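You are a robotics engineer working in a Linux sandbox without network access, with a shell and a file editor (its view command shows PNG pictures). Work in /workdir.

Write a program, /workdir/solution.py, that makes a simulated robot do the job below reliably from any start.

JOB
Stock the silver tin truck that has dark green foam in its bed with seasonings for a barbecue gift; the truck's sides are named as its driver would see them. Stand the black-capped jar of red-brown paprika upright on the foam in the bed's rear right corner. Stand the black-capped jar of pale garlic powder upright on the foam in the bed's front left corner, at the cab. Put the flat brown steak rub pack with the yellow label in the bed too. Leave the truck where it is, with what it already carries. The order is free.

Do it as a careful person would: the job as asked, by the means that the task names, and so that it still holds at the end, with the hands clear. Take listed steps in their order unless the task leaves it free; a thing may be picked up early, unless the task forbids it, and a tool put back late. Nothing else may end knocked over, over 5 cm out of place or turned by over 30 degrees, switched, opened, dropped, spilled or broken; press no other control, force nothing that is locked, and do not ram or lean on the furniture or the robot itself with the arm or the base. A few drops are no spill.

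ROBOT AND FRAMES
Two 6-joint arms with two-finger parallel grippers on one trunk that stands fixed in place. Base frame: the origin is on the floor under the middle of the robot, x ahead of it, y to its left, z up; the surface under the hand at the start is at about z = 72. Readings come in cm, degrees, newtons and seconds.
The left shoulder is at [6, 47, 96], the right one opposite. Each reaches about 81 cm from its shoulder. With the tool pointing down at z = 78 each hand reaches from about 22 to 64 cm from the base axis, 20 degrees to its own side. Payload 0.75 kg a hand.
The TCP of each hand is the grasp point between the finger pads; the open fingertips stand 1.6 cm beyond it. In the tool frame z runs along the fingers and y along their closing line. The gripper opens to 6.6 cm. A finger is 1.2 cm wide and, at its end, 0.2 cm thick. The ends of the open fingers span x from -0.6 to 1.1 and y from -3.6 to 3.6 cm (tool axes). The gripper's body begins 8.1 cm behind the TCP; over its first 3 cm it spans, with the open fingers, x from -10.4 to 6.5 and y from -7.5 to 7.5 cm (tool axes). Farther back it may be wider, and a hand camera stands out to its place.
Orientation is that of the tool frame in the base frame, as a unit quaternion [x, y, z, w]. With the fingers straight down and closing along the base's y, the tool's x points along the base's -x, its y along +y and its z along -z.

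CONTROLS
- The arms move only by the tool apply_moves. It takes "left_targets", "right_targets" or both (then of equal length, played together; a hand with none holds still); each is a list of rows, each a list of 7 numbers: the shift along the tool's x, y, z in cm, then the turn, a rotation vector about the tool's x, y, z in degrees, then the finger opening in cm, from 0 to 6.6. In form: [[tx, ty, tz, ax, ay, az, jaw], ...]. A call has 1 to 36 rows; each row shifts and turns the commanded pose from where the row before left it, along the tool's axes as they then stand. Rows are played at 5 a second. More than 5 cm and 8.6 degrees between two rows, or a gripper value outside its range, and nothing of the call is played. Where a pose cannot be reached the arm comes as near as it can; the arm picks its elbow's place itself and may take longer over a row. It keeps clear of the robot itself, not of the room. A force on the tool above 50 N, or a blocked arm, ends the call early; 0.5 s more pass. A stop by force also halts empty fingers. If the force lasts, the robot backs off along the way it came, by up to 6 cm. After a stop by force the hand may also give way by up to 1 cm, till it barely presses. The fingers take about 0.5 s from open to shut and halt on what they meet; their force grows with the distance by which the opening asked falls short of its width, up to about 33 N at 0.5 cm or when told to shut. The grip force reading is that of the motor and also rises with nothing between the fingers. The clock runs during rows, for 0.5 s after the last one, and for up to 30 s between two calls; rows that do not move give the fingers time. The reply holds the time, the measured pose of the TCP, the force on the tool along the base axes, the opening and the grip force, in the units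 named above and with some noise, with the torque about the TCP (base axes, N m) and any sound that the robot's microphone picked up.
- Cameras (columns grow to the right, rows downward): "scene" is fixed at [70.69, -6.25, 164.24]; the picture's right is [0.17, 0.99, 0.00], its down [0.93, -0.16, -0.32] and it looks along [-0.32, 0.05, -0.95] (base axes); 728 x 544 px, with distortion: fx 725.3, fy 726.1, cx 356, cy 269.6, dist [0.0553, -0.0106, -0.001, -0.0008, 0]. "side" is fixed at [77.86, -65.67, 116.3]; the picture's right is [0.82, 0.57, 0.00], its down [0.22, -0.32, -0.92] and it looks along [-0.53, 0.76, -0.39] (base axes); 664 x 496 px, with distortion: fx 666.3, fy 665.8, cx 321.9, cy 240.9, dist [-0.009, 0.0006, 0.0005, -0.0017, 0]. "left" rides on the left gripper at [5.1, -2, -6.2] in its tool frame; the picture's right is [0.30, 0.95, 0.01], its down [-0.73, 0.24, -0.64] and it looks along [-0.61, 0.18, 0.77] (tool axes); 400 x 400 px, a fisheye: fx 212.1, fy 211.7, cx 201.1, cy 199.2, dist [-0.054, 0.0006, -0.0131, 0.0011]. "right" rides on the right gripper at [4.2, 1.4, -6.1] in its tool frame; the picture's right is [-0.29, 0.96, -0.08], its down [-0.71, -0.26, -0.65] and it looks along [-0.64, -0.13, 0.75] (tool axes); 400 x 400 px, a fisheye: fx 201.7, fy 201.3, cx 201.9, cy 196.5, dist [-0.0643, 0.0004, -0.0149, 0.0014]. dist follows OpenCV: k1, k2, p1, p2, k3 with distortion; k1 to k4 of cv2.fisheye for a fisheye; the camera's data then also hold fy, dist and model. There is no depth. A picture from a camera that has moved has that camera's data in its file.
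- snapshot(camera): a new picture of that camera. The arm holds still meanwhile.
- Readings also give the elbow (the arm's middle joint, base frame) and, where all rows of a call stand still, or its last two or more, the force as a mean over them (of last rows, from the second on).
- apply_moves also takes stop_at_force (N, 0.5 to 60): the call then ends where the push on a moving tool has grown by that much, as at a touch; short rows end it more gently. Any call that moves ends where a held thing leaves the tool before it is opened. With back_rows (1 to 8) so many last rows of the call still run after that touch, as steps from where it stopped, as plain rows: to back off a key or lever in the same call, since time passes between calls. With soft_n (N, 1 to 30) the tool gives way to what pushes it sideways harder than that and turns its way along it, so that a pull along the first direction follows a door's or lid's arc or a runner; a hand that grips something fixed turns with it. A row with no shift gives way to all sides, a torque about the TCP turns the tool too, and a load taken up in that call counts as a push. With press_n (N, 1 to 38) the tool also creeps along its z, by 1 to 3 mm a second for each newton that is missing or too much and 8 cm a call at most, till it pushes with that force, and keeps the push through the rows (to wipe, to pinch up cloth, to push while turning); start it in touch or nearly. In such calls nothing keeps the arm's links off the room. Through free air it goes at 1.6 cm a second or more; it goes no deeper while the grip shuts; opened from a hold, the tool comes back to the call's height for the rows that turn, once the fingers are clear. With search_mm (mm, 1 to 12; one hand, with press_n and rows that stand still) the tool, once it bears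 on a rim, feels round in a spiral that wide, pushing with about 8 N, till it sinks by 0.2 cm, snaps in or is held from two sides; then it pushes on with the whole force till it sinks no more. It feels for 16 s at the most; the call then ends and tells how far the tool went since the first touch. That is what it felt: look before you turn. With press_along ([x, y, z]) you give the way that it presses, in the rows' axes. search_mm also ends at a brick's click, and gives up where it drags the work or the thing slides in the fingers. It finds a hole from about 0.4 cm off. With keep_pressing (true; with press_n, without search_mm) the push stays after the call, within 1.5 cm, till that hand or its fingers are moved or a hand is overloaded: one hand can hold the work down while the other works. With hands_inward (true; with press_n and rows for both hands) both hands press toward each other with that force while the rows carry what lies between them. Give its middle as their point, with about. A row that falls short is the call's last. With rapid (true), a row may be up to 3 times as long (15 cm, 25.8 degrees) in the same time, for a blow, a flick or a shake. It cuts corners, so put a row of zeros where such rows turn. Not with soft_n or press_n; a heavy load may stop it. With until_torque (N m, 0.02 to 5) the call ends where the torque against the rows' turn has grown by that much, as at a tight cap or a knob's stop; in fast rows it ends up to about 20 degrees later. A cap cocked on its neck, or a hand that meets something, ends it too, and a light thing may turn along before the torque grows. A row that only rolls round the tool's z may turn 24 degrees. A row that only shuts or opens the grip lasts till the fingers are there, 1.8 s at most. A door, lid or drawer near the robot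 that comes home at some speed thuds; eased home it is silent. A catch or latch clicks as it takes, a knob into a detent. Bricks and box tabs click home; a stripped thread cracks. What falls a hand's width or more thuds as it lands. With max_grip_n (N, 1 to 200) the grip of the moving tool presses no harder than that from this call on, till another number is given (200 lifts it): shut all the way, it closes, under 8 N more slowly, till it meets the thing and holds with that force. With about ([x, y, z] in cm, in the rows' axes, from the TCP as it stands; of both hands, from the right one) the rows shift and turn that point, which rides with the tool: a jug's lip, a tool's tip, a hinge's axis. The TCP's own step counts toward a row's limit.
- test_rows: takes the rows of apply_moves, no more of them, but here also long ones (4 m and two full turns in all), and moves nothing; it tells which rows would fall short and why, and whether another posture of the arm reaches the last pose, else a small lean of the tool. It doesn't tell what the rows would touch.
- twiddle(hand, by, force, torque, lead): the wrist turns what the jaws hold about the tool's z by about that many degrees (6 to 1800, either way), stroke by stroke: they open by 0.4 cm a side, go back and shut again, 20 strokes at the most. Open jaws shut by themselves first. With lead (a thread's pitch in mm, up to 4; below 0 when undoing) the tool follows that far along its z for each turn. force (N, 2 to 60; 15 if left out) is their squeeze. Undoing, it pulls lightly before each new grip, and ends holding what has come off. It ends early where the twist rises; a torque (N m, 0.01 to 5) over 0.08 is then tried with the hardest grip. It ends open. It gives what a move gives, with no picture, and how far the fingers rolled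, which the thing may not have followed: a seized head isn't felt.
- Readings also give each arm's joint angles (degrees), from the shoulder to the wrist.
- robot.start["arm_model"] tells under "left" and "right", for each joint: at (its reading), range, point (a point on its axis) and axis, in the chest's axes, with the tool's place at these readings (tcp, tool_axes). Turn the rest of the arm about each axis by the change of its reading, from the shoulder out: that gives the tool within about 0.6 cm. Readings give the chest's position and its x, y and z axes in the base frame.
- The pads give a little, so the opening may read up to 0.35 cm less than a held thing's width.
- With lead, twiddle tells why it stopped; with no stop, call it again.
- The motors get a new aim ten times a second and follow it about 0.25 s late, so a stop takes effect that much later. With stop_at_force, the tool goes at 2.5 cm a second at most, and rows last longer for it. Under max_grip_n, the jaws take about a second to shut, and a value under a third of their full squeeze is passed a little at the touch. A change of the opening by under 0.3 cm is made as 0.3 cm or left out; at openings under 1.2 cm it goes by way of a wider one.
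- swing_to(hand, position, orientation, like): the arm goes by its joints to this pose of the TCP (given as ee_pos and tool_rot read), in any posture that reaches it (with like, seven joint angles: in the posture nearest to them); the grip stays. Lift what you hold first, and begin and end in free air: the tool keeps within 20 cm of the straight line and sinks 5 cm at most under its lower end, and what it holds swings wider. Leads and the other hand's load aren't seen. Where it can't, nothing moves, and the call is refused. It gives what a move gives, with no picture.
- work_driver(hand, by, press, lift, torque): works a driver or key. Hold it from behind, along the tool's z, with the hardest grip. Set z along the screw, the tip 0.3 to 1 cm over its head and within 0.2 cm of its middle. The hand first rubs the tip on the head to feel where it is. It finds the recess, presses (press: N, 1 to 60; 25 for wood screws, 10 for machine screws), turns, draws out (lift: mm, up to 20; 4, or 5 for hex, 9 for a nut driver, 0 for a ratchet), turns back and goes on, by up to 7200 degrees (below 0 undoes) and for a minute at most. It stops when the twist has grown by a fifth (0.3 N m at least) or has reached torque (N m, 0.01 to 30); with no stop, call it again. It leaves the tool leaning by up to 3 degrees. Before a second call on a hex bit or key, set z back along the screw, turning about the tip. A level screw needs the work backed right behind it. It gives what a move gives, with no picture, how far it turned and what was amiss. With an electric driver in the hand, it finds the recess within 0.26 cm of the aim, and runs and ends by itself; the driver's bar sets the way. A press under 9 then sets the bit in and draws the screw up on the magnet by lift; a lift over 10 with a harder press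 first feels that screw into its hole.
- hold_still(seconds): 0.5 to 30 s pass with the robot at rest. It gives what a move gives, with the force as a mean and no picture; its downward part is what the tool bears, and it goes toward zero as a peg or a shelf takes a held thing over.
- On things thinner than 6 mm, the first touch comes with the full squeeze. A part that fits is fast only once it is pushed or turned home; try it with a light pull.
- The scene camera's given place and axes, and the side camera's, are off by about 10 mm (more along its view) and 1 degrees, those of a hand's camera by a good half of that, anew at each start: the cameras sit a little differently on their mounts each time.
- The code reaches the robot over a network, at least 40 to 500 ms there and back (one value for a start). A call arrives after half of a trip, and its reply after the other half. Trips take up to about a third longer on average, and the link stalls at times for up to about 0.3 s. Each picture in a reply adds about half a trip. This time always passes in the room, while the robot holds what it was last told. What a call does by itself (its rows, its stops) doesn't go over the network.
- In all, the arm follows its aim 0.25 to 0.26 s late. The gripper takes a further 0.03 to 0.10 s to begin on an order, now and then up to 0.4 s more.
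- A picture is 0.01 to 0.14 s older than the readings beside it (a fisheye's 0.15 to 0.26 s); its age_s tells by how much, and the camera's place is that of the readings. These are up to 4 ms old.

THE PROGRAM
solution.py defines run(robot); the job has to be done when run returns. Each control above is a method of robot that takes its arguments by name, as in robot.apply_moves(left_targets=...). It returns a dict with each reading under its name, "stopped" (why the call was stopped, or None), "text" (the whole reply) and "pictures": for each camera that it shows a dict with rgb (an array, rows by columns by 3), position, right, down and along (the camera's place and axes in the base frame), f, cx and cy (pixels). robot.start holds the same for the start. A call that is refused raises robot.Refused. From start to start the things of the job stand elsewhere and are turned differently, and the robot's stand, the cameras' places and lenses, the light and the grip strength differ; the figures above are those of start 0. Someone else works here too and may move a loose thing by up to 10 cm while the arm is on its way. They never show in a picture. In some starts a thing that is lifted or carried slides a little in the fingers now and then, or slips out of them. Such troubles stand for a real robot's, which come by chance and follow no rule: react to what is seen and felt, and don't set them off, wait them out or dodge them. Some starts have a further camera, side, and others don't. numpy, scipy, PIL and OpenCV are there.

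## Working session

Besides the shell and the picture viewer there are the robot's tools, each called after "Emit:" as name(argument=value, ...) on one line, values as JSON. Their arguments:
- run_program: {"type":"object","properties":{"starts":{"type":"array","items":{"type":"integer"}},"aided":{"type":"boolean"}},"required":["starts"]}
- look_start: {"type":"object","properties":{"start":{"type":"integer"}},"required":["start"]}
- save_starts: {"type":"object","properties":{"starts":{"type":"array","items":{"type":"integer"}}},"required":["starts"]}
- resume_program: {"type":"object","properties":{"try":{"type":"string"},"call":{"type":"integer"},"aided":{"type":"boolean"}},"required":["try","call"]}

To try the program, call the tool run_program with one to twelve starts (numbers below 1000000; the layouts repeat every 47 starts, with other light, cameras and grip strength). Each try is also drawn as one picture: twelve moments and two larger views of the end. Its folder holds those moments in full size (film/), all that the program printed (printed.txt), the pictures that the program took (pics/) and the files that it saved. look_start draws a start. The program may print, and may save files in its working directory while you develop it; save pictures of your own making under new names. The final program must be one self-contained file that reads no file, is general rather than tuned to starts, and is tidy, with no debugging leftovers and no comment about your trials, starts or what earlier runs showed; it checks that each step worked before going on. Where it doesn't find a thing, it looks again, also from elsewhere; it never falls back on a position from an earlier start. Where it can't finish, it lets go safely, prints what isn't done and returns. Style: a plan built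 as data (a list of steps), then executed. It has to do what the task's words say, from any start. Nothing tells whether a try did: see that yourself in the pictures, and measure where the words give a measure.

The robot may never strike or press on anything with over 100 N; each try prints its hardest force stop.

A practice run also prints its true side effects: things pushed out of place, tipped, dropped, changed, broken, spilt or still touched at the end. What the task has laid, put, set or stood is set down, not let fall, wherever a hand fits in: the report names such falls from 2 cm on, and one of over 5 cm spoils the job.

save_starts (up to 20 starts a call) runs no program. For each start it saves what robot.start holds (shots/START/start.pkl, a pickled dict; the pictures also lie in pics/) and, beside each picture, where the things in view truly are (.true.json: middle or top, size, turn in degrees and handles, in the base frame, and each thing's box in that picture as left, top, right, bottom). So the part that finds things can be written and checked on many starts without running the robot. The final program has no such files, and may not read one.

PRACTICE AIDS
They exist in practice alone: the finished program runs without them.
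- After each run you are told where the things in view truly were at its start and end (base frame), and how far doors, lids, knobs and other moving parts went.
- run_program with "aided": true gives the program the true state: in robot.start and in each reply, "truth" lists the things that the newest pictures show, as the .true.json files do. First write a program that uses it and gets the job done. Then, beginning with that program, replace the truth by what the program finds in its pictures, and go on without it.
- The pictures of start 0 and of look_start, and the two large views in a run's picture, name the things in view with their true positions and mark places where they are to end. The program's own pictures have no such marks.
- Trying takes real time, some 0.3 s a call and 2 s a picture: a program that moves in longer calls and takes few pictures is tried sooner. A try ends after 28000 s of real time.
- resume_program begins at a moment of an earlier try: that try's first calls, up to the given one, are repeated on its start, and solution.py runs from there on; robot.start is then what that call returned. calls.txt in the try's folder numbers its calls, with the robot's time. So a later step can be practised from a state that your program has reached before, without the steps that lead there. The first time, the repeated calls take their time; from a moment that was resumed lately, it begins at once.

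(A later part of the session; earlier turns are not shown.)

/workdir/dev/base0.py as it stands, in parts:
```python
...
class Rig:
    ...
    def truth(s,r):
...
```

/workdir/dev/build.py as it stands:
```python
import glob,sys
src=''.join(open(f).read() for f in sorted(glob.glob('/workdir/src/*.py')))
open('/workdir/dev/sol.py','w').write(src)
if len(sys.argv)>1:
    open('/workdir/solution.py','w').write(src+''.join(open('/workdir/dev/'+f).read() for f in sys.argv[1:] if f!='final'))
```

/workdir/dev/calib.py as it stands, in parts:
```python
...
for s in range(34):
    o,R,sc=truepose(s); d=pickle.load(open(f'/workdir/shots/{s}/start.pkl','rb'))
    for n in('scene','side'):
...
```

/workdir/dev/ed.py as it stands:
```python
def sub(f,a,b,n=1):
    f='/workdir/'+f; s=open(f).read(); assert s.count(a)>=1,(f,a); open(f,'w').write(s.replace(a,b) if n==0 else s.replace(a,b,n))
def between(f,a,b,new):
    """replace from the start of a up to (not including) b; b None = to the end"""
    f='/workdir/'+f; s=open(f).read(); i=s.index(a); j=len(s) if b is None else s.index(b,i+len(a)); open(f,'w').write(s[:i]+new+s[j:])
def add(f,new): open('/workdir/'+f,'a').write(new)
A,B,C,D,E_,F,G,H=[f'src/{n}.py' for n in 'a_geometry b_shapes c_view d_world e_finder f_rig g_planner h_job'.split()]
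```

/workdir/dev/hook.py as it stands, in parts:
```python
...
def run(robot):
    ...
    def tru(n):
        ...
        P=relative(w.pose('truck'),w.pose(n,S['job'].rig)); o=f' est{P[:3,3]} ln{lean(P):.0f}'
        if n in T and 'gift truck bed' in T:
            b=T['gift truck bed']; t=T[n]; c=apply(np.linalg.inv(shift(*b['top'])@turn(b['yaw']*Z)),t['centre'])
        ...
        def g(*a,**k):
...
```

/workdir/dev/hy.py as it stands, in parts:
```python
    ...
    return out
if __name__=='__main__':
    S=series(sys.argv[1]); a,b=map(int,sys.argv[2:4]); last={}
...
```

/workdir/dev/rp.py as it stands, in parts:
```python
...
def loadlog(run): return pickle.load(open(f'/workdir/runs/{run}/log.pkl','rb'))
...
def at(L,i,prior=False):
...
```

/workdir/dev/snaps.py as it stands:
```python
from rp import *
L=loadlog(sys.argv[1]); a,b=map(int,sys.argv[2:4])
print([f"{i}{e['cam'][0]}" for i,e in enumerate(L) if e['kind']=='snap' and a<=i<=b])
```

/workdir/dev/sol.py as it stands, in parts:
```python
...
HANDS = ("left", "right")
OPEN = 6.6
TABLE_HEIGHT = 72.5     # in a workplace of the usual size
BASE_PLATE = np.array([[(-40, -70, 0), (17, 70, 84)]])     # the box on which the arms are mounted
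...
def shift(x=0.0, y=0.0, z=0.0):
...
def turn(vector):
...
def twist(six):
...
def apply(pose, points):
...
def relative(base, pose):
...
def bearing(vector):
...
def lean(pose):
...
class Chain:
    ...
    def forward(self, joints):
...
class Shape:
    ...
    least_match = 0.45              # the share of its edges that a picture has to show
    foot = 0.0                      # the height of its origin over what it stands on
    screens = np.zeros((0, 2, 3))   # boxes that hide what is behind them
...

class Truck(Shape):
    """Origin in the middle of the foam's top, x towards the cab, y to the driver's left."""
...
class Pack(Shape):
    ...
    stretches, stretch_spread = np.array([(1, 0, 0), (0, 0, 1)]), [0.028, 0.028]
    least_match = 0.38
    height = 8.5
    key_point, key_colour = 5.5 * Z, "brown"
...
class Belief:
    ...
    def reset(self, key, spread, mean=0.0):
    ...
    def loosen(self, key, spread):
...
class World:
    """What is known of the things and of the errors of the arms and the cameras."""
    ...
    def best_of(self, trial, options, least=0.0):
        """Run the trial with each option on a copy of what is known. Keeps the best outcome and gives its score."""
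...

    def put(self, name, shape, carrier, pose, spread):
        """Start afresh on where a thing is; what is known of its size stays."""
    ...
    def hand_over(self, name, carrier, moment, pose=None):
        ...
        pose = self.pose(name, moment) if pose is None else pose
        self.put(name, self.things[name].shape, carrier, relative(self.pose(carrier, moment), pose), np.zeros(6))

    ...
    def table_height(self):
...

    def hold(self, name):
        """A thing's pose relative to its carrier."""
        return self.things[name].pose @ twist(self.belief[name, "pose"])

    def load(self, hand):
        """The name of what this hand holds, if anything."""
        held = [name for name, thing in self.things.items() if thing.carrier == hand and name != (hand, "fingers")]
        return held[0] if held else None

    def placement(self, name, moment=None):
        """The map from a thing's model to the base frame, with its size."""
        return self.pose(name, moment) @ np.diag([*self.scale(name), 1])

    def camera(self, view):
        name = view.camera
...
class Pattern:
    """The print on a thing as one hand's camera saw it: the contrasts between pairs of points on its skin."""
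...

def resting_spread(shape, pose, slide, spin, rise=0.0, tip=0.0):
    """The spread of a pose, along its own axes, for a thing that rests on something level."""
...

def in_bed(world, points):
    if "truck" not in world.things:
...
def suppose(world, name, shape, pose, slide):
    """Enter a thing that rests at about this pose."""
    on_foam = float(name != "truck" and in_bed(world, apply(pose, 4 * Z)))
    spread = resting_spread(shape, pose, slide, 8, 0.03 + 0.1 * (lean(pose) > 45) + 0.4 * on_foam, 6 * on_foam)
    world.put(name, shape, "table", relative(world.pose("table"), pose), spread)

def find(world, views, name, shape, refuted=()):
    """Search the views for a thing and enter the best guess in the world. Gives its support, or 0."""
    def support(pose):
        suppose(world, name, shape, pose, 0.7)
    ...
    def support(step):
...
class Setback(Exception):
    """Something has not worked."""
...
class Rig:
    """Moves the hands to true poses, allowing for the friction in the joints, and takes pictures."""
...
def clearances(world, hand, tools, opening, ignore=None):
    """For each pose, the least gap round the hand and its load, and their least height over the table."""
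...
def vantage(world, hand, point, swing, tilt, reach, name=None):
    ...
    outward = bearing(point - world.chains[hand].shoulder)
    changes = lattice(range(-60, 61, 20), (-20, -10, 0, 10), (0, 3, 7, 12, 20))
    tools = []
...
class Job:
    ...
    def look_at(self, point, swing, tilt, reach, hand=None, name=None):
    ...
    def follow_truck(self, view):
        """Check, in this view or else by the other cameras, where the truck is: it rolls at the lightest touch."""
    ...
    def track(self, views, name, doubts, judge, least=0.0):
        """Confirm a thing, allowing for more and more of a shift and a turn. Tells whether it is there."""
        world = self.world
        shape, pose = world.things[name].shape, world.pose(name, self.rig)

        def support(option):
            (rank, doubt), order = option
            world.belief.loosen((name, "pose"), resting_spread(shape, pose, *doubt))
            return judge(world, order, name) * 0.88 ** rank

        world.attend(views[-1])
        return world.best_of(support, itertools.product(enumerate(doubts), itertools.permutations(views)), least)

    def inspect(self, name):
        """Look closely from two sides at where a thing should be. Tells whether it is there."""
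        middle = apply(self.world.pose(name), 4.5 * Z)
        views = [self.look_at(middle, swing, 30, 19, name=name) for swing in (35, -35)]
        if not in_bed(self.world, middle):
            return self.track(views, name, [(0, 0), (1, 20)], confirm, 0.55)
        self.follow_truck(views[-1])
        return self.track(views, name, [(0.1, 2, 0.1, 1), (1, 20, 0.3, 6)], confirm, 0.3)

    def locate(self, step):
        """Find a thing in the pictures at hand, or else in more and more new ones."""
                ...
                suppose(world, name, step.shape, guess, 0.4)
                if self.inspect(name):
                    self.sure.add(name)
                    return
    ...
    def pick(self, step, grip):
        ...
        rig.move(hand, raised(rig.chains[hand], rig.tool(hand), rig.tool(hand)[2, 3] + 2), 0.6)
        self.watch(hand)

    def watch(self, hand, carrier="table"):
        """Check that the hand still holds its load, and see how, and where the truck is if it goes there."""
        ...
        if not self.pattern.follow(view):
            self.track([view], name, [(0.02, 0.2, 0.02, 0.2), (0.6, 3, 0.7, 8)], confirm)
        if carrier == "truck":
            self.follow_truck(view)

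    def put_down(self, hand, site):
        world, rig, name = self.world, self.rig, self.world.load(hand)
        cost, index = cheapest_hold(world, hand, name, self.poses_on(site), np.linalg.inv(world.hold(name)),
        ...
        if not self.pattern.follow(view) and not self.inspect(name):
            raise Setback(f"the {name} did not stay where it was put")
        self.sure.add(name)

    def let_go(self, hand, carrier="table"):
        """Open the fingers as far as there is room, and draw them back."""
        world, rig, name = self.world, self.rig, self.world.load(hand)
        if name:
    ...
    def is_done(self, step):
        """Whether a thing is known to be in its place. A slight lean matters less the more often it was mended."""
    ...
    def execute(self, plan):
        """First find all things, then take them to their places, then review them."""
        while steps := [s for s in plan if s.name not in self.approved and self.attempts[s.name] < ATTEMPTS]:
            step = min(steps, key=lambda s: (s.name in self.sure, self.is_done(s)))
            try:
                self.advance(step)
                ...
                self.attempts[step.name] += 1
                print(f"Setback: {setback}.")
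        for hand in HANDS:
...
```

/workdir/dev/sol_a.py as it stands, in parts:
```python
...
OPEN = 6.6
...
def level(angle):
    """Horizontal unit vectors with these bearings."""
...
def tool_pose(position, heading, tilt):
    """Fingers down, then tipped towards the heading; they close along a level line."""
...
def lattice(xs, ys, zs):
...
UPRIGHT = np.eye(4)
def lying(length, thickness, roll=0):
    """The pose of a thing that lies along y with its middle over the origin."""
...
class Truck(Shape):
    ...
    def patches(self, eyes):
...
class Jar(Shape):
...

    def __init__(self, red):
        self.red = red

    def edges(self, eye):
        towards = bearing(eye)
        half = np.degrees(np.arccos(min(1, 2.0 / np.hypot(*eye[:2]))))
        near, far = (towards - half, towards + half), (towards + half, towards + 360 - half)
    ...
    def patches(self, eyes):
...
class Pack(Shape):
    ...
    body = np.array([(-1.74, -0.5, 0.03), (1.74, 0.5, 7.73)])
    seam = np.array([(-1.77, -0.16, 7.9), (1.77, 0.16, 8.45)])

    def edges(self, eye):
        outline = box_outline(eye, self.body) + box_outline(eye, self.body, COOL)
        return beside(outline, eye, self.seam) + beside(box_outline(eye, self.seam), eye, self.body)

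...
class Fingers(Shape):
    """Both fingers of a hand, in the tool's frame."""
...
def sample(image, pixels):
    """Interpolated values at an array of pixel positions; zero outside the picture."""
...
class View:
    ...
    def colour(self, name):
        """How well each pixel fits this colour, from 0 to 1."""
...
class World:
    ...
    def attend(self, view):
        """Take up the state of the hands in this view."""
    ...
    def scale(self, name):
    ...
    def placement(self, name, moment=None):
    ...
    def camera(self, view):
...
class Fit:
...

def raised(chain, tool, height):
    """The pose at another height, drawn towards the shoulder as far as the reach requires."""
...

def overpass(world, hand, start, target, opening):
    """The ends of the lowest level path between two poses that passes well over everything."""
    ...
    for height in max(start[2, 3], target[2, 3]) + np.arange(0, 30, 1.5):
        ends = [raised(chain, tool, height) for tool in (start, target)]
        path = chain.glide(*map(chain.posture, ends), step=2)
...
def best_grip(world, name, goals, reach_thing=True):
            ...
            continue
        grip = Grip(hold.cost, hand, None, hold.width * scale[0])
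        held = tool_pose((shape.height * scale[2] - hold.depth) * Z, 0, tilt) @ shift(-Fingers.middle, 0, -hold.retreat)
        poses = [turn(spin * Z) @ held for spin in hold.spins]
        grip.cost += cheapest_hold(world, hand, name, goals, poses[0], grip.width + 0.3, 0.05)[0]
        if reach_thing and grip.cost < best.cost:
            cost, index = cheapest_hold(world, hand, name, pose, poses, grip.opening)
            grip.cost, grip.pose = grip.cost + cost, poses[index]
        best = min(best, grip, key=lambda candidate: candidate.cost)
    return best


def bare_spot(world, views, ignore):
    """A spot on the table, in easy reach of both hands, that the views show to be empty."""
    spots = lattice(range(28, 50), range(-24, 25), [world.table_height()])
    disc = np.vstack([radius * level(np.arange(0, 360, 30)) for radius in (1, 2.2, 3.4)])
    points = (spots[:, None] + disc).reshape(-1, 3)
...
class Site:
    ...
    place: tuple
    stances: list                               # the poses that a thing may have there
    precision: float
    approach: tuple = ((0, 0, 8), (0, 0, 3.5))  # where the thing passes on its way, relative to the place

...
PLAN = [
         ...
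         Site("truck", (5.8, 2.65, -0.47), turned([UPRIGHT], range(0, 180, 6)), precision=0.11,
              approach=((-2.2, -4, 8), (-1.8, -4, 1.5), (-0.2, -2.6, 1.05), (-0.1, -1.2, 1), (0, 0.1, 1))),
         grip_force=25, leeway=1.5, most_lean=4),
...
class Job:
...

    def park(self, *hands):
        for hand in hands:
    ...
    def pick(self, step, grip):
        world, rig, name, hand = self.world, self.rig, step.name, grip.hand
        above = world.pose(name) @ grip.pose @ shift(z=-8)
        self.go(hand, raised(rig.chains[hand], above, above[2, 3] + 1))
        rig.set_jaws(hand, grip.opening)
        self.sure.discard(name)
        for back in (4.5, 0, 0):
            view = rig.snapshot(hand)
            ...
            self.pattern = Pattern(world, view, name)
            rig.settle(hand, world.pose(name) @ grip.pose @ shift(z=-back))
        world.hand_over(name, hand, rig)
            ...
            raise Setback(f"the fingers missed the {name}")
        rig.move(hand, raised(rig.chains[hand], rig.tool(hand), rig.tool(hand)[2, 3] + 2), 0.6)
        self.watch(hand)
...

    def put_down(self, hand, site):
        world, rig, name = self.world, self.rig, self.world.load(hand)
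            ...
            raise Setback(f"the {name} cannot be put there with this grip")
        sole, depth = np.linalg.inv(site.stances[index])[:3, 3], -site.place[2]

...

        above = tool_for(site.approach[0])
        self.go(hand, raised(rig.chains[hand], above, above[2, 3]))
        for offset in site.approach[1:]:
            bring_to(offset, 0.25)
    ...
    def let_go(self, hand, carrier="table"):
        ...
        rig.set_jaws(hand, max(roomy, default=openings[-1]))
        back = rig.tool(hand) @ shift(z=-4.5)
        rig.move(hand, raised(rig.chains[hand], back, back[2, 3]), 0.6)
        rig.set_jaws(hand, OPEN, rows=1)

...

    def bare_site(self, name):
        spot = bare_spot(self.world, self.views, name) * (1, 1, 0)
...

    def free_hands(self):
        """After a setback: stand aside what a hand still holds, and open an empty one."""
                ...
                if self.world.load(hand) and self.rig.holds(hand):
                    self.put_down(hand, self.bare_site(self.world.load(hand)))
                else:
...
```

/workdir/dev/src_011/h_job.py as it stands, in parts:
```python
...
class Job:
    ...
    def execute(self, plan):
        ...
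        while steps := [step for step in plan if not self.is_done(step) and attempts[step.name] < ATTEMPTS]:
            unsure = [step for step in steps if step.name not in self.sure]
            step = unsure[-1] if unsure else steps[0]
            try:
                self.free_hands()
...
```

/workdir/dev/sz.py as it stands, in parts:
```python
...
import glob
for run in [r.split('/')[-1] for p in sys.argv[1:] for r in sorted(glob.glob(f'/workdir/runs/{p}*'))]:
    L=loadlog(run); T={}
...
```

View /workdir/view/a.png

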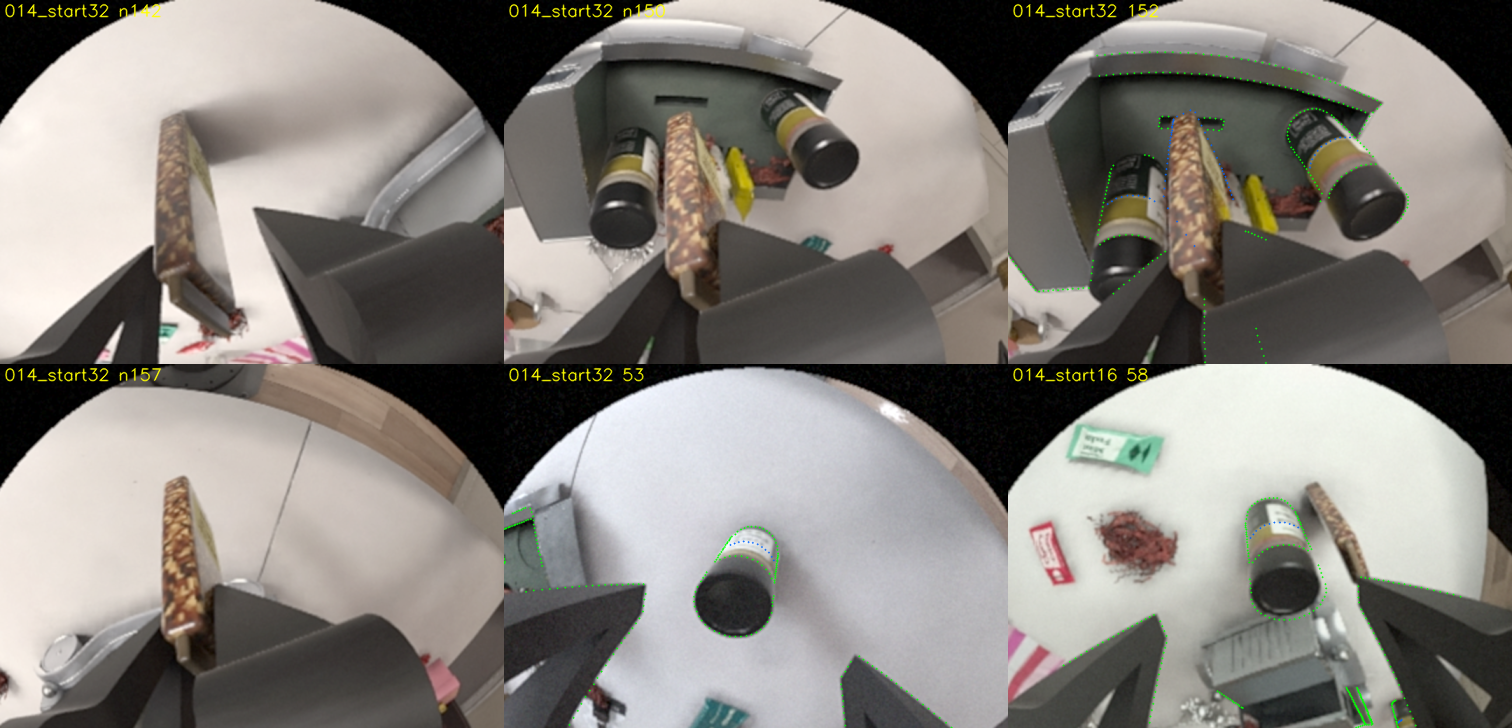

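```bash
cd /workdir/dev && cat > lk.py <<'E'
from rp import *
import glob
for run in [r.split('/')[-1] for p in sys.argv[1:] for r in sorted(glob.glob(f'/workdir/runs/{p}*'))]:
    L=loadlog(run); sn=[i for i,e in enumerate(L) if e['kind']=='snap']
    for l in open(f'/workdir/runs/{run}/out.txt'):
        p=l.split()
        if len(p)>3 and p[2]=='insp':
            i=max(j for j in sn if j<=int(p[0])); n=[s.name for s in PLAN if s.name.startswith(p[3])][0]
            for j in (sn[sn.index(i)-1],i):
                w,_=at(L,i); _,v=at(L,j); w.attend(v); f=Fit(w,v,n); w.belief.mean=f.mean; P=w.placement(n)[None]; eyes=(np.linalg.inv(P)@w.camera(v)[:,3])[:,:3]
                sc=[sample(v.colour(c),w.pixels(v,pts@P[:,:3,:3].transpose(0,2,1)+P[:,None,:3,3])).mean() for c,pts in w.things[n].shape.patches(eyes)]
                if f.quality*np.sqrt(np.prod(sc))<.36: print(run[4:],j,p[3],'bed' if in_bed(w,P[0,:3,3]) else '',round(f.quality,2),len(f.points),np.array(sc))
E
OMP_NUM_THREADS=1 python3 lk.py 014
```

```text
start16 51 gar  0.68 104 [1.   0.28 0.98 1.  ]
start16 60 pap  0.51 105 [1.   0.88 0.77 0.  ]
start16 63 ste  0.69 83 [0.84 0.32 0.65 1.  ]
start16 169 pap bed 0.3 95 [0.86 0.88 0.92 0.72]
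start16 171 ste bed 0.52 135 [0.38 0.88 1.   0.53]
start19 190 gar bed 0.66 106 [0.76 0.66 0.71 0.67]
start19 202 ste bed 0.44 129 [0.77 0.18 0.5  1.  ]
start19 205 ste bed 0.57 134 [0.48 0.99 0.9  0.62]
start2 177 ste bed 0.55 128 [0.71 0.31 1.   0.75]
start2 195 ste bed 0.5 137 [0.75 0.27 1.   0.75]
start32 53 gar  0.5 104 [1.   0.26 0.62 1.  ]
start32 62 pap  0.52 105 [1.   0.85 0.54 1.  ]
start32 201 ste bed 0.56 112 [0.68 1.   1.   0.5 ]
start32 220 ste bed 0.53 111 [0.74 1.   1.   0.5 ]
start4 63 pap  0.66 104 [1.   0.29 0.5  1.  ]
start4 177 gar bed 0.6 83 [0.78 0.64 1.   0.38]
start4 184 ste bed 0.61 134 [0.6  0.33 1.   0.5 ]
start4 187 ste bed 0.6 133 [0.81 0.4  0.54 1.  ]
start5 181 ste bed 0.62 137 [0.58 0.56 1.   0.88]
```

```bash
cd /workdir && cat > /tmp/e3.py <<'E'
import sys; sys.path.insert(0,'/workdir/dev')
from ed import *
sub(G,'(-20, -10, 0, 10), (0, 3, 7, 12, 20))','range(-20, 31, 10), (0, 3, 7, 12, 20, 30))')
between(D,'    def hold(self, name):','    def load(self','''    def hold(self, name):
        """A thing's pose relative to its carrier. It errs along its own axes, or along the tool's if it is held."""
        thing, error = self.things[name], twist(self.belief[name, "pose"])
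        return error @ thing.pose if thing.carrier in HANDS else thing.pose @ error

    def doubt(self, name, slide, spin, rise=0.0, tip=0.0):
        """Allow for a thing to have moved along, and off, what it bears on: something level or a finger's pad."""
        thing = self.things[name]
        normal = Y if thing.carrier in HANDS else np.abs(thing.pose[2, :3])
        spread = np.r_[slide * (1 - normal) + rise * normal, tip * (1 - normal) + spin * normal]
        spread[5] *= not thing.shape.is_round
        self.belief.loosen((name, "pose"), spread)

''')
sub(D,'def put(self, name, shape, carrier, pose, spread):','def put(self, name, shape, carrier, pose, spread=np.zeros(6)):')
sub(D,'relative(self.pose(carrier, moment), pose), np.zeros(6))','relative(self.pose(carrier, moment), pose))')
between(E_,'def resting_spread','def in_bed','')
between(E_,'    spread = resting_spread(shape, pose, slide','\n\ndef find(','''    world.put(name, shape, "table", relative(world.pose("table"), pose))
    world.doubt(name, slide, 8, 0.03 + 0.1 * (lean(pose) > 45) + 0.4 * on_foam, 6 * on_foam)
''')
between(H,'''        world = self.world
        shape, pose = world.things[name].shape''','    def locate(self','''        def support(option):
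            (rank, doubt), order = option
            self.world.doubt(name, *doubt)
            return judge(self.world, order, name) * 0.88 ** rank

        self.world.attend(views[-1])
        return self.world.best_of(support, itertools.product(enumerate(doubts), itertools.permutations(views)), least)

    def inspect(self, name, swing=0):
        """Look closely from two sides at where a thing should be. Tells whether it is there."""
        middle = apply(self.world.pose(name), 4.5 * Z)
        views = [self.look_at(middle, swing + side, 30, 19, name=name) for side in (35, -35)]
        if not in_bed(self.world, middle):
            return self.track(views, name, [(0, 0), (1, 20)], confirm, self.world.things[name].shape.least_support)
        self.follow_truck(views[-1])
        return self.track(views, name, [(0.1, 2, 0.1, 1), (1, 20, 0.3, 6)], confirm, 0.25)

''')
sub(H,'''                if self.inspect(name):
                    self.sure.add(name)''','''                if self.inspect(name, (0, 30, -30)[count % 3]):
                    self.sure.add(name)''')
sub(B,'    foot = 0.0  ','    least_support = 0.4             # what two close views of it on the table have to give\n    foot = 0.0  ')
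sub(B,'    least_match = 0.38\n','    least_match, least_support = 0.38, 0.6\n')
sub(H,'self.track([view], name, [(0.02, 0.2, 0.02, 0.2), (0.6, 3, 0.7, 8)], confirm)','self.track([view], name, [(0.03, 0.3), (0.8, 8, 0.03, 1), (0.8, 30, 0.03, 1)], confirm, 0.3)')
sub(H,'''            self.follow_truck(view)

    def put_down''','''            self.follow_truck(view)
        return view

    def put_down''')
sub(H,'''        self.watch(hand)

''','''        self.pattern = Pattern(world, self.watch(hand), name)

''')
sub(H,'''            raise Setback(f"the {name} did not stay where it was put")
''','''            raise Setback(f"the {name} did not stay where it was put")
        if site.carrier == "table":
            pose = world.pose(name)
            upright = shift(*pose[:2, 3], world.table_height()) @ turn(bearing(pose[:, 0]) * Z)
            suppose(world, name, world.things[name].shape, upright, 0.2)
''')
sub(H,'''            step = min(steps, key=lambda s: (s.name in self.sure, self.is_done(s)))
''','''            unsure = [step for step in steps if step.name not in self.sure]
            step = unsure[-1] if unsure else min(steps, key=self.is_done)
''')
E
python3 /tmp/e3.py; python3 dev/build.py rec.py hook.py
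cat > dev/sim.py <<'E'
"""ideal robot, ideal perception: checks the planner.  sim.py mode part"""
from off import *
import sol,io,contextlib
class R0:
    Refused=KeyError
    def __init__(s,r0): s.start=r0
S={}
def follow(g,h,path):
    tools=[g.chains[h].forward(j) for j in path]; w=g.world
    if 'truck' in w.things:
        gap=clearances(w,h,tools,g.openings[h],S.get('cur'))[0].min()
        if gap<S['gap'][0]: S['gap']=(round(gap,2),S.get('cur'))
    S['elbow']=min(S['elbow'],min(j[2] for j in path)); S['bend']=min(S['bend'],min(j[4] for j in path))
    g.joints[h]=path[-1]
def jaws(g,h,o,**k):
    g.jaws[h]=float(o); g.openings[h]=o or S['width']
Rig.follow=follow; Rig.set_jaws=jaws
class V:
    def __init__(s,c,g): s.camera=c; s.joints=dict(g.joints); s.openings=dict(g.openings)
Rig.snapshot=lambda g,c:V(c,g)
class Pat:
    def __init__(s,*a): pass
    def follow(s,v): return True
sol.Pattern=Pat; World.calibrate=lambda *a:1; Job.track=lambda *a,**k:1
def find(w,v,n,shape,*a): w.put(n,shape,'table',S['T'][n]); return 1
sol.find=find; sol.find_truck=lambda w,v:find(w,v,'truck',Truck())
import inspect,re
src=inspect.getsource(sol.bare_spot); src=re.sub(r'    bare = np.max.*?mean\(1\)\n','    bare=1\n',src,flags=re.S); exec(src,sol.__dict__)
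pk=Job.pick
def pick(j,st,g):
    S['width']=g.width; S['cur']=st.name; S['log'].append(f"{st.name[0]}{g.hand[0].upper()}{round((180-lean(g.pose))*-np.sign(g.pose[2,0]))}:{g.cost:.0f}"); pk(j,st,g)
Job.pick=pick
def sim(s,k,alter=None,plan=PLAN):
    r0=pickle.load(open(f'/workdir/shots/{s}/start.pkl','rb')); D=truth(s); b=D['gift truck bed'][0]; f=(1+k)/(b['size'][0]/15.65)
    T={'truck':shift(*f*np.array(b['top'][:2]))@turn(b['yaw']*Z)}
    for st in PLAN: t=D[st.name][0]; T[st.name]=shift(*f*np.array(t['centre'][:2]))@turn(t['yaw']*Z)
    if alter: alter(T)
    S.clear(); S.update(T=T,log=[],gap=(9,),elbow=99,bend=99); j=Job(R0(r0)); j.world.belief.reset('workplace',[0],k); t=time.time()
    with contextlib.redirect_stdout(io.StringIO()) as o: j.execute(plan)
    msgs=collections.Counter(o.getvalue().replace('Setback: ','').splitlines())
    return f"{' '.join(S['log'][:7])} gap{S['gap'][0]} el{S['elbow']:.0f} b{S['bend']:.0f}",dict(msgs)
if __name__=='__main__':
    k=float(sys.argv[1])
    for s in map(int,sys.argv[2:]) if sys.argv[2:] else range(34):
        o,m=sim(s,k)
        if m or S['gap'][0]<.05 or S['elbow']<25 or len(S['log'])>4 or sys.argv[2:]: print(s,o,m or '',flush=True)
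E
cd dev; export OMP_NUM_THREADS=1; time (python3 sim.py 0.08 > o0 2>&1 &  python3 sim.py -0.08 > o1 2>&1; wait; cat o0; echo; cat o1)
```

```text
0 gL25:0 gR46:3 pR55:4 sR39:1 gap-0.01 el24 b19 
3 gL46:3 pR46:2 sR32:1 gap0.27 el25 b21 
5 gL25:0 gR46:3 pR55:3 sR32:2 gap0.2 el23 b22 
14 gL55:6 pR25:0 pL25:0 sL32:1 gap0.21 el24 b21 
15 gL32:1 pR25:0 pL25:0 sR25:0 sL25:0 gap0.47 el42 b28 
16 gL55:5 pR18:0 pL25:0 sR39:1 gap-0.06 el33 b29 
17 gL25:0 gR39:2 pR55:3 sR32:2 gap-0.02 el33 b23 
20 gL25:0 gR32:3 pR46:1 sR32:0 gap0.01 el32 b29 
22 gL25:0 gR32:2 pR46:2 sR32:0 gap0.01 el25 b29 
25 gL55:5 pR55:3 sR32:1 gap-0.06 el31 b26 
26 gL25:0 gR25:2 pR39:1 sR25:0 gap-0.11 el26 b30 
27 gL32:2 pL39:1 sL39:1 gap0.46 el25 b29 
28 gL25:0 gR25:2 pR39:1 sR18:0 gap-0.11 el38 b30 
30 gL32:2 pL46:1 sL25:0 gap0.74 el24 b26 
31 gL55:4 pR55:3 sL32:0 gap-0.07 el24 b25 
33 gL39:2 pR18:0 pL25:0 sR25:0 sL25:0 gap0.09 el37 b28 

0 gL18:0 gR18:2 pR32:1 sR18:0 gap-0.33 el23 b26 
3 gL25:1 pR32:1 sR10:1 gap0.46 el24 b25 
5 gL46:4 pR32:1 sR10:2 gap-0.02 el25 b25 
7 gL18:2 pR32:1 sR18:1 gap-0.48 el25 b27 
8 gL18:0 pR32:1 sR32:6 sR25:0 gap-0.44 el26 b28 
9 gL25:1 pR46:3 sL32:1 gap0.68 el24 b21 
11 gL18:0 pR18:0 pL18:0 sL32:1 gap0.7 el23 b29 
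12 gL18:1 pL32:1 sL25:0 gap0.72 el25 b24 
15 gL18:1 pL39:2 sR25:3 gap-0.07 el25 b23 
16 gL32:2 pR32:2 sR25:1 gap0.42 el25 b25 
17 gL32:3 pR32:1 sL32:1 gap0.15 el23 b27 
18 gL18:0 pR46:3 sL10:1 gap0.6 el23 b22 
19 gL46:5 pR25:0 sR10:2 gap-0.02 el40 b20 
20 gL46:4 pR25:0 sR18:0 gap-0.01 el41 b23 
21 gL18:1 pR32:1 sL25:0 gap0.58 el24 b27 
22 gL32:3 pR25:1 sR10:1 gap0.19 el24 b26 
23 gL18:1 pR32:1 sL25:0 gap0.85 el25 b28 
25 gL32:2 pR32:1 sR18:0 gap0.43 el23 b27 
28 gL46:4 pR18:0 sR32:1 gap-0.0 el51 b19 
30 gL18:1 pL32:0 sL25:4 gap-0.02 el34 b27 
31 gL32:2 pR32:0 sR25:0 gap0.55 el25 b26 
32 gL25:1 pR25:0 sR18:0 gap0.33 el23 b22 
33 gL18:0 pR18:0 pL18:0 sR39:1 gap0.21 el23 b27 
real	2m45.330s
user	5m4.652s
sys	0m6.275s
```

```bash
cd /workdir/dev && python3 - <<'E'
import re
s=open('sim.py').read()
s=s.replace("S['gap']=(round(gap,2),S.get('cur'))","S['gap']=(round(gap,2),S.get('cur'),[f.function for f in inspect.stack()[2:5]],tools[-1][:3,3].round())").replace("print(s,o,m or '',flush=True)","print(s,o,m or '',S['gap'][1:] if S['gap'][0]<-.1 else '',flush=True)")
open('sim.py','w').write(s)
E
cat > sim2.py <<'E'
from sim import *
rng=np.random.default_rng(int(sys.argv[1])); C=collections.Counter()
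for i in range(int(sys.argv[2])):
    s=rng.integers(34); st=PLAN[i%3]; k=rng.uniform(-.05,.05); pi=rng.integers(1,len(st.shape.postures)); info=[]
    def alter(T):
        while True:
            p=T[st.name][:2,3]+rng.normal(size=2)*4; P=shift(*p)@turn(rng.uniform(0,360)*Z)@st.shape.postures[pi]
            q=apply(relative(T['truck'],P),[(0,0,0),(0,0,9)])
            if np.all((np.abs(q[:,0]-5.5)>16)|(np.abs(q[:,1])>9.5)) and apply(P,[(0,0,0),(0,0,9)])[:,0].min()>21: break
        T[st.name]=P; info.extend([p.round(),round(bearing(P[:,2]))])
    o,m=sim(s,k,alter,[st]); C[st.name[0],len(S['log']),bool(m)]+=1
    if m or S['gap'][0]<-.1 or i<9: print(s,st.name[0],pi,*info,o,m or '',S['gap'][1:] if S['gap'][0]<-.1 else '',flush=True)
print(C)
E
export OMP_NUM_THREADS=1; time (python3 sim.py -0.08 0 7 8 > o0 2>&1 &  python3 sim2.py 1 60 > o1 2>&1; wait; cat o0; echo; cut -c1-200 o1)
```

```text
0 gL18:0 gR18:2 pR32:1 sR18:0 gap-0.33 el23 b26  ('steak rub pack', ['settle', 'pick', 'pick'], array([27., -8., 73.]))
7 gL18:2 pR32:1 sR18:1 gap-0.48 el25 b27  ('steak rub pack', ['settle', 'pick', 'pick'], array([ 27., -17.,  73.]))
8 gL18:0 pR32:1 sR32:6 sR25:0 gap-0.44 el26 b28  ('steak rub pack', ['travel', 'go', 'pick'], array([27., -1., 84.]))

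16 g 1 [43. 19.] 22 gL55:4 gap-0.11 el23 b25  ('garlic jar', ['put_down', 'stock', 'advance'], array([56., -2., 88.]))
17 p 1 [ 38. -26.] 108 pR55:3 gap0.38 el46 b36  
2 s 1 [41.  7.] -42  gap4.89 el44 b24 {'no hand can take the steak rub pack.': 5, 'Not done: the steak rub pack is not in its place.': 1} 
13 g 1 [36. 24.] 11 gL55:5 gap0.32 el26 b33  
13 p 1 [ 46. -36.] 171 pR55:7 pL25:0 gap-0.04 el26 b22  
9 s 2 [ 30. -11.] -48 sR55:4 gap0.18 el31 b34  
14 g 1 [46. 32.] -76 gL-55:6 gap0.37 el27 b32  
21 p 1 [ 32. -20.] 141 pR-55:4 gap0.37 el45 b35  
26 s 2 [ 37. -27.] 93 sR55:4 gap0.18 el44 b27  
22 g 1 [44. 17.] 156 gL-75:6 gR25:2 gap-0.21 el35 b25  ('garlic jar', ['let_go', 'put_down', 'stock'], array([53., -7., 90.]))
16 s 1 [ 45. -24.] 80  gap4.69 el39 b24 {'no hand can take the steak rub pack.': 5, 'Not done: the steak rub pack is not in its place.': 1} 
9 p 1 [ 40. -14.] 84  gap5.42 el30 b34 {'no hand can take the paprika jar.': 5, 'Not done: the paprika jar is not in its place.': 1} 
26 s 2 [ 40. -21.] -88  gap5.88 el33 b28 {'no hand can take the steak rub pack.': 5, 'Not done: the steak rub pack is not in its place.': 1} 
10 s 2 [ 38. -11.] -19  gap4.73 el44 b30 {'no hand can take the steak rub pack.': 5, 'Not done: the steak rub pack is not in its place.': 1} 
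33 p 1 [39. -8.] 42  gap5.21 el32 b32 {'no hand can take the paprika jar.': 5, 'Not done: the paprika jar is not in its place.': 1} 
19 s 1 [ 39. -26.] 92  gap5.17 el33 b24 {'no hand can take the steak rub pack.': 5, 'Not done: the steak rub pack is not in its place.': 1} 
27 s 1 [ 26. -16.] -7 sR55:7 sL25:0 gap-1.56 el31 b31  ('steak rub pack', ['let_go', 'put_down', 'stock'], array([26.,  1., 83.]))
3 g 1 [30. 19.] 160 gL-65:10 gL32:1 gap-1.73 el27 b16  ('garlic jar', ['settle', 'pick', 'pick'], array([25., 21., 78.]))
28 p 1 [ 38. -30.] 47 pR90:12 pL25:0 gap-0.3 el35 b30  ('paprika jar', ['let_go', 'put_down', 'stock'], array([32., -4., 81.]))
16 p 1 [ 41. -23.] -168 pR-75:7 pL25:0 gap-1.37 el41 b23  ('paprika jar', ['let_go', 'put_down', 'stock'], array([34., -3., 83.]))
21 g 1 [33. 28.] -163 gL-55:6 gL32:0 gap-1.02 el37 b34  ('garlic jar', ['settle', 'pick', 'pick'], array([27., 26., 78.]))
22 g 1 [37. 22.] 144  gap5.24 el46 b35 {'no hand can take the garlic jar.': 5, 'Not done: the garlic jar is not in its place.': 1} 
5 s 1 [ 40. -22.] -12  gap5.7 el24 b40 {'no hand can take the steak rub pack.': 5, 'Not done: the steak rub pack is not in its place.': 1} 
23 s 2 [ 30. -11.] 159 sL-55:4 gap-2.2 el32 b34  ('steak rub pack', ['settle', 'pick', 'pick'], array([26., -9., 79.]))
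29 g 1 [36. 23.] 142  gap6.16 el26 b29 {'no hand can take the garlic jar.': 5, 'Not done: the garlic jar is not in its place.': 1} 
22 s 1 [ 35. -20.] 90  gap5.25 el46 b35 {'no hand can take the steak rub pack.': 5, 'Not done: the steak rub pack is not in its place.': 1} 
Counter({('g', 1, False): 12, ('p', 2, False): 10, ('p', 1, False): 8, ('s', 2, False): 8, ('s', 0, True): 7, ('g', 2, False): 6, ('s', 1, False): 5, ('p', 0, True): 2, ('g', 0, True): 2})
real	3m16.950s
user	3m25.487s
sys	0m5.418s
```

```bash
cd /workdir && cat > /tmp/e4.py <<'E'
import sys; sys.path.insert(0,'/workdir/dev')
from ed import *
between(G,'def raised(','def overpass','''def raised(chain, tool, rise):
    """The pose so much higher, drawn towards the shoulder as far as the reach requires."""
    inward = -level(bearing(apply(tool, -20 * Z) - chain.shoulder))
    for pull in np.arange(0, 20, 0.25):
        if chain.posture(pose := shift(*pull * inward + rise * Z) @ tool) is not None:
            return pose
    raise Setback("the hand cannot be raised there")


''')
sub(G,'raised(chain, tool, height) for','raised(chain, tool, height - tool[2, 3]) for')
between(G,'        grip = Grip(hold.cost','\n\ndef bare_spot','''        held = tool_pose((shape.height * scale[2] - hold.depth) * Z, 0, tilt) @ shift(-Fingers.middle, 0, -hold.retreat)
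        poses = [turn(spin * Z) @ held for spin in hold.spins]
        grip = Grip(hold.cost, hand, poses[0], hold.width * scale[0])
        if reach_thing:
            cost, index = cheapest_hold(world, hand, name, pose, poses, grip.opening)
            grip.cost, grip.pose = grip.cost + cost, poses[index]
        if grip.cost < best.cost:
            grip.cost += cheapest_hold(world, hand, name, goals, grip.pose, grip.width + 0.3, 0.05)[0]
        best = min(best, grip, key=lambda candidate: candidate.cost)
    return best
''')
sub(G,'(1, 2.2, 3.4)','(1.2, 2.8, 4.4)')
between(H,'        above = world.pose(name) @ grip.pose','        rig.set_jaws(hand, grip.opening)','''        self.go(hand, raised(rig.chains[hand], world.pose(name) @ grip.pose, 7))
''')
sub(H,'for back in (4.5, 0, 0):','for rise in (4.5, 0, 0):')
sub(H,'world.pose(name) @ grip.pose @ shift(z=-back))','raised(rig.chains[hand], world.pose(name) @ grip.pose, rise))')
sub(H,'rig.move(hand, raised(rig.chains[hand], rig.tool(hand), rig.tool(hand)[2, 3] + 2), 0.6)','self.lift(hand, 2)')
sub(H,'''        above = tool_for(site.approach[0])
        self.go(hand, raised(rig.chains[hand], above, above[2, 3]))
''','''        self.go(hand, raised(rig.chains[hand], tool_for(site.approach[0]), 4.5))
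''')
sub(H,'for offset in site.approach[1:]:','for offset in site.approach:')
sub(H,'approach=((-2.2, -4, 8), (-1.8, -4, 1.5),','approach=((-2.2, -4, 3.5), (-1.8, -4, 1.3),')
sub(H,'''    stances: list                               # the poses that a thing may have there
    precision: float
    approach: tuple = ((0, 0, 8), (0, 0, 3.5))  #''','''    stances: list                       # the poses that a thing may have there
    precision: float
    approach: tuple = ((0, 0, 3.5),)    #''')
between(H,'        back = rig.tool(hand) @ shift(z=-4.5)','        rig.set_jaws(hand, OPEN, rows=1)','        self.lift(hand, 4.5)\n')
sub(H,'    def park(self','''    def lift(self, hand, rise):
        self.rig.move(hand, raised(self.rig.chains[hand], self.rig.tool(hand), rise), 0.6)

    def park(self''')
between(H,'            pose = world.pose(name)\n            upright','        self.sure.add(name)','''            drift = (apply(world.pose(name), sole) - site.place)[:2]
            suppose(world, name, world.things[name].shape, shift(*drift) @ self.poses_on(site)[index], 0.2)
''')
between(H,'    def bare_site(','    def free_hands','''    def bare_sites(self, name):
        """Sites on the table: for standing a thing up, and for laying a fallen one so that it can be stood up."""
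        world, pose = self.world, self.world.pose(name, self.rig)
        spot = bare_spot(world, self.views, name) * (1, 1, 0)
        yield Site("table", spot, turned([UPRIGHT], range(0, 180, 15)), precision=0.5)
        if lean(pose) > 45:
            posture = world.things[name].shape.fallen(bearing(pose[2, 1::-1]))
            yield Site("table", spot, turned([posture], (70, 90, 110)), precision=0.5)

    def stock(self, step):
        """Take a thing to its site, or else put it where it can be taken better."""
        world, name = self.world, step.name
        most_cost = best_grip(world, name, self.poses_on(step.site), reach_thing=False).cost + 3.5
        for site in [step.site, *self.bare_sites(name)]:
            grip = best_grip(world, name, self.poses_on(site))
            if grip.cost < (most_cost if site is step.site else np.inf):
                self.pick(step, grip)
                return self.put_down(grip.hand, [site])
        self.sure.discard(name)
        raise Setback(f"no hand can take the {name}")

''')
sub(H,'self.put_down(hand, self.bare_site(self.world.load(hand)))','self.put_down(hand, self.bare_sites(self.world.load(hand)))')
between(H,'    def put_down(','        sole, depth =','''    def put_down(self, hand, sites):
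        """Put the load on the first of these sites that the grip allows."""
        world, rig, name = self.world, self.rig, self.world.load(hand)
        for site in sites:
            cost, index = cheapest_hold(world, hand, name, self.poses_on(site), np.linalg.inv(world.hold(name)),
                                        rig.openings[hand] + 0.3, -0.15)
            if cost < np.inf:
                break
        else:
            raise Setback(f"the {name} cannot be put there with this grip")
''')
sub(B,'''    def __init__(self, red):
        self.red = red
''','''    def __init__(self, red):
        self.red = red

    def fallen(self, roll):
        return lying(self.height, 4.0, roll)
''')
sub(B,'''    seam = np.array([(-1.77, -0.16, 7.9), (1.77, 0.16, 8.45)])
''','''    seam = np.array([(-1.77, -0.16, 7.9), (1.77, 0.16, 8.45)])

    def fallen(self, roll):
        return self.postures[1 + round(roll / 90) % 2]
''')
E
python3 /tmp/e4.py; python3 dev/build.py rec.py hook.py; cd dev; sed -i "s/ or S\['elbow'\]<25//; s/S\['gap'\]\[0\]<.05/S['gap'][0]<-.1/" sim.py; sed -i 's/ or i<9//' sim2.py
export OMP_NUM_THREADS=1; time ((python3 sim.py -0.08;python3 sim.py 0.08) > o0 2>&1 &  python3 sim2.py 1 90 > o1 2>&1; wait; cat o0; echo; cut -c1-150 o1| sed 's/Not done.*//'; tail -1 o1)
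```

```text
15 gL32:1 pR25:0 pL25:0 sR25:0 sL25:0 gap0.39 el26 b28  
26 gL25:0 gR32:2 pR39:1 sR25:0 gap-0.14 el26 b29  ('garlic jar', ['put_down', 'stock', 'advance'], array([ 59., -11.,  91.]))
33 gL39:2 pR18:0 pL25:0 sR25:0 sL25:0 gap0.08 el29 b28  

16 g 1 [43. 19.] 22 gL55:4 gap-0.11 el39 b25  ('garlic jar', ['put_down', 'stock', 'advance'], array([56., -2., 88.]))
2 s 1 [41.  7.] -42  gap4.89 el44 b24 {'no hand can take the steak rub pack.': 5, '
9 p 1 [ 40. -14.] 84  gap5.42 el30 b34 {'no hand can take the paprika jar.': 5, '
26 s 2 [ 40. -21.] -88  gap5.88 el33 b28 {'no hand can take the steak rub pack.': 5, '
10 s 2 [ 38. -11.] -19  gap4.73 el44 b30 {'no hand can take the steak rub pack.': 5, '
33 p 1 [39. -8.] 42  gap5.21 el32 b32 {'no hand can take the paprika jar.': 5, '
22 g 1 [37. 22.] 144 gL-90:4 gL-65:5 gR18:2 gap-0.11 el46 b33  ('garlic jar', ['put_down', 'stock', 'advance'], array([52., -5., 82.]))
29 g 1 [36. 23.] 142 gL-90:4 gL-55:4 gR18:2 gap-0.14 el26 b28  ('garlic jar', ['put_down', 'stock', 'advance'], array([ 57., -14.,  80.]))
22 s 1 [ 35. -20.] 90  gap5.25 el46 b35 {'no hand can take the steak rub pack.': 5, '
22 g 1 [36. 20.] 140 gL-90:4 gL65:5 gR18:2 gap-0.15 el25 b30  ('garlic jar', ['put_down', 'stock', 'advance'], array([50., -5., 80.]))
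33 p 1 [ 41. -14.] 6  gap5.86 el42 b29 {'no hand can take the paprika jar.': 5, '
9 p 1 [ 44. -17.] 36  gap5.42 el31 b34 {'no hand can take the paprika jar.': 5, '
18 s 2 [30. -0.] 172 sL-90:6 sL-55:6 sL25:0 gap-0.3 el32 b24  ('steak rub pack', ['put_down', 'stock', 'advance'], array([33.,  1., 71.]))
29 p 1 [ 43. -27.] -33  gap5.46 el36 b40 {'no hand can take the paprika jar.': 5, '
13 s 2 [ 32. -12.] -120 sR-90:6 sR90:6 sL-55:5 sL25:0 gap-0.3 el23 b27  ('steak rub pack', ['put_down', 'stock', 'advance'], array([34.,  1., 74.]))
8 s 1 [ 29. -16.] 167 sR-90:6 sR-90:6 sR-90:6 sR-90:6 sR-90:6 sR-90:6 sR-90:6 gap-0.02 el35 b30 {'
Counter({('g', 1, False): 15, ('p', 2, False): 15, ('g', 2, False): 11, ('s', 2, False): 11, ('p', 1, False): 10, ('s', 1, False): 9, ('p', 0, True): 
Counter({('g', 1, False): 15, ('p', 2, False): 15, ('g', 2, False): 11, ('s', 2, False): 11, ('p', 1, False): 10, ('s', 1, False): 9, ('p', 0, True): 5, ('s', 0, True): 4, ('s', 3, False): 4, ('g', 3, False): 4, ('s', 4, False): 1, ('s', 10, True): 1})
real	5m19.909s
user	9m5.949s
sys	0m13.353s
```

```bash
cd /workdir/dev && cat > sim3.py <<'E'
from sim import *
for s,n,pi,x,y,b in [(2,2,1,41,7,-42),(9,1,1,40,-14,84),(26,2,2,40,-21,-88),(22,2,1,35,-20,90),(29,1,1,43,-27,-33),(8,2,1,31,0,0),(33,1,1,39,-8,42)]:
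    st=PLAN[n]; r0=pickle.load(open(f'/workdir/shots/{s}/start.pkl','rb')); B=truth(s)['gift truck bed'][0]; j=Job(R0(r0)); w=j.world
    w.put('truck',Truck(),'table',shift(*B['top'][:2])@turn(B['yaw']*Z)); w.put(st.name,st.shape,'table',shift(x,y)@turn((b+90)*Z)@st.shape.postures[pi]); P=w.pose(st.name)
    print(s,st.name[0],apply(relative(w.pose('truck'),P),8*Z))
    sites=[st.site,*j.bare_sites(st.name)]
    for h in HANDS:
      o=[]
      for t in (-55,-75,-90,55,75,90):
        R=[]
        for hold in st.shape.holds:
            held=tool_pose((st.shape.height-hold.depth)*Z,0,t)@shift(-.35,0,-hold.retreat); poses=[turn(sp*Z)@held for sp in hold.spins]
            c,i=cheapest_hold(w,h,st.name,P,poses,min(6.6,hold.width+2.6)); R.append([c]+[cheapest_hold(w,h,st.name,j.poses_on(si),poses[i],hold.width+.3,.05)[0] for si in sites])
        R=min(R)
        if R[0]<99: o.append(f'{t}:{np.round(R)}'.replace('.',''))
      if o: print('  ',h[0],*o)
E
OMP_NUM_THREADS=1 python3 sim3.py
```

```text
2 s [ 1.86 -8.88 -3.97]
9 p [ 18.58 -10.74  -2.55]
26 s [ 21.52 -11.08  -2.75]
   r -55:[4 1 1 3] 55:[ 3  1  1 inf]
22 s [ 18.05 -12.48  -3.97]
29 p [21.61 -9.65 -2.55]
8 s [  6.25 -12.34  -3.97]
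   l -75:[ 3  7 inf  2] -90:[ 2  3 inf  1]
   r -75:[ 3 inf inf  2] -90:[ 2 inf inf  1]
33 p [ 16.2  -11.72  -2.55]
```

```bash
cd /workdir/dev && cat > bx.py <<'E'
from rp import *
ims=[]
BX=np.array(eval(sys.argv[1]))
for a in sys.argv[2:]:
    if '_' in a: L=loadlog(a); continue
    w,v=at(L,int(a)); o=cv2.resize((255*(v.rgb[...,::-1]/255.)**.7).astype(np.uint8),None,fx=3,fy=3,interpolation=cv2.INTER_CUBIC); P=w.placement('truck'); A=[]
    for b,col in zip(BX,[(0,255,0),(0,0,255),(255,0,0),(0,255,255)]):
        c=lattice(*b.T)
        for i in range(8):
            for k in (1,2,4):
                if not i&k: p=3*w.pixels(v,apply(P,np.linspace(c[i],c[i|k],8)))+1; A.append(p); cv2.polylines(o,[p.round().astype(np.int32)],False,col,1)
    m=np.vstack(A).mean(0).astype(int); x,y=np.clip(m-(300,230),0,(600,740)); ims.append(o[y:y+460,x:x+600])
cv2.imwrite('/workdir/view/a.png',np.hstack(ims))
E
python3 snaps.py 014_start16 20 70; OMP_NUM_THREADS=1 python3 bx.py "[[(13,-5.5,-4.55),(19.5,5.5,3.3)],[(-8.3,-7.5,-4.55),(18,7.5,0.8)]]" 014_start16 58 31
```

```text
['24r', '27r', '29r', '31r', '33r', '38l', '43r', '48l', '51l', '53l', '58r', '60r', '63r', '65r']
```

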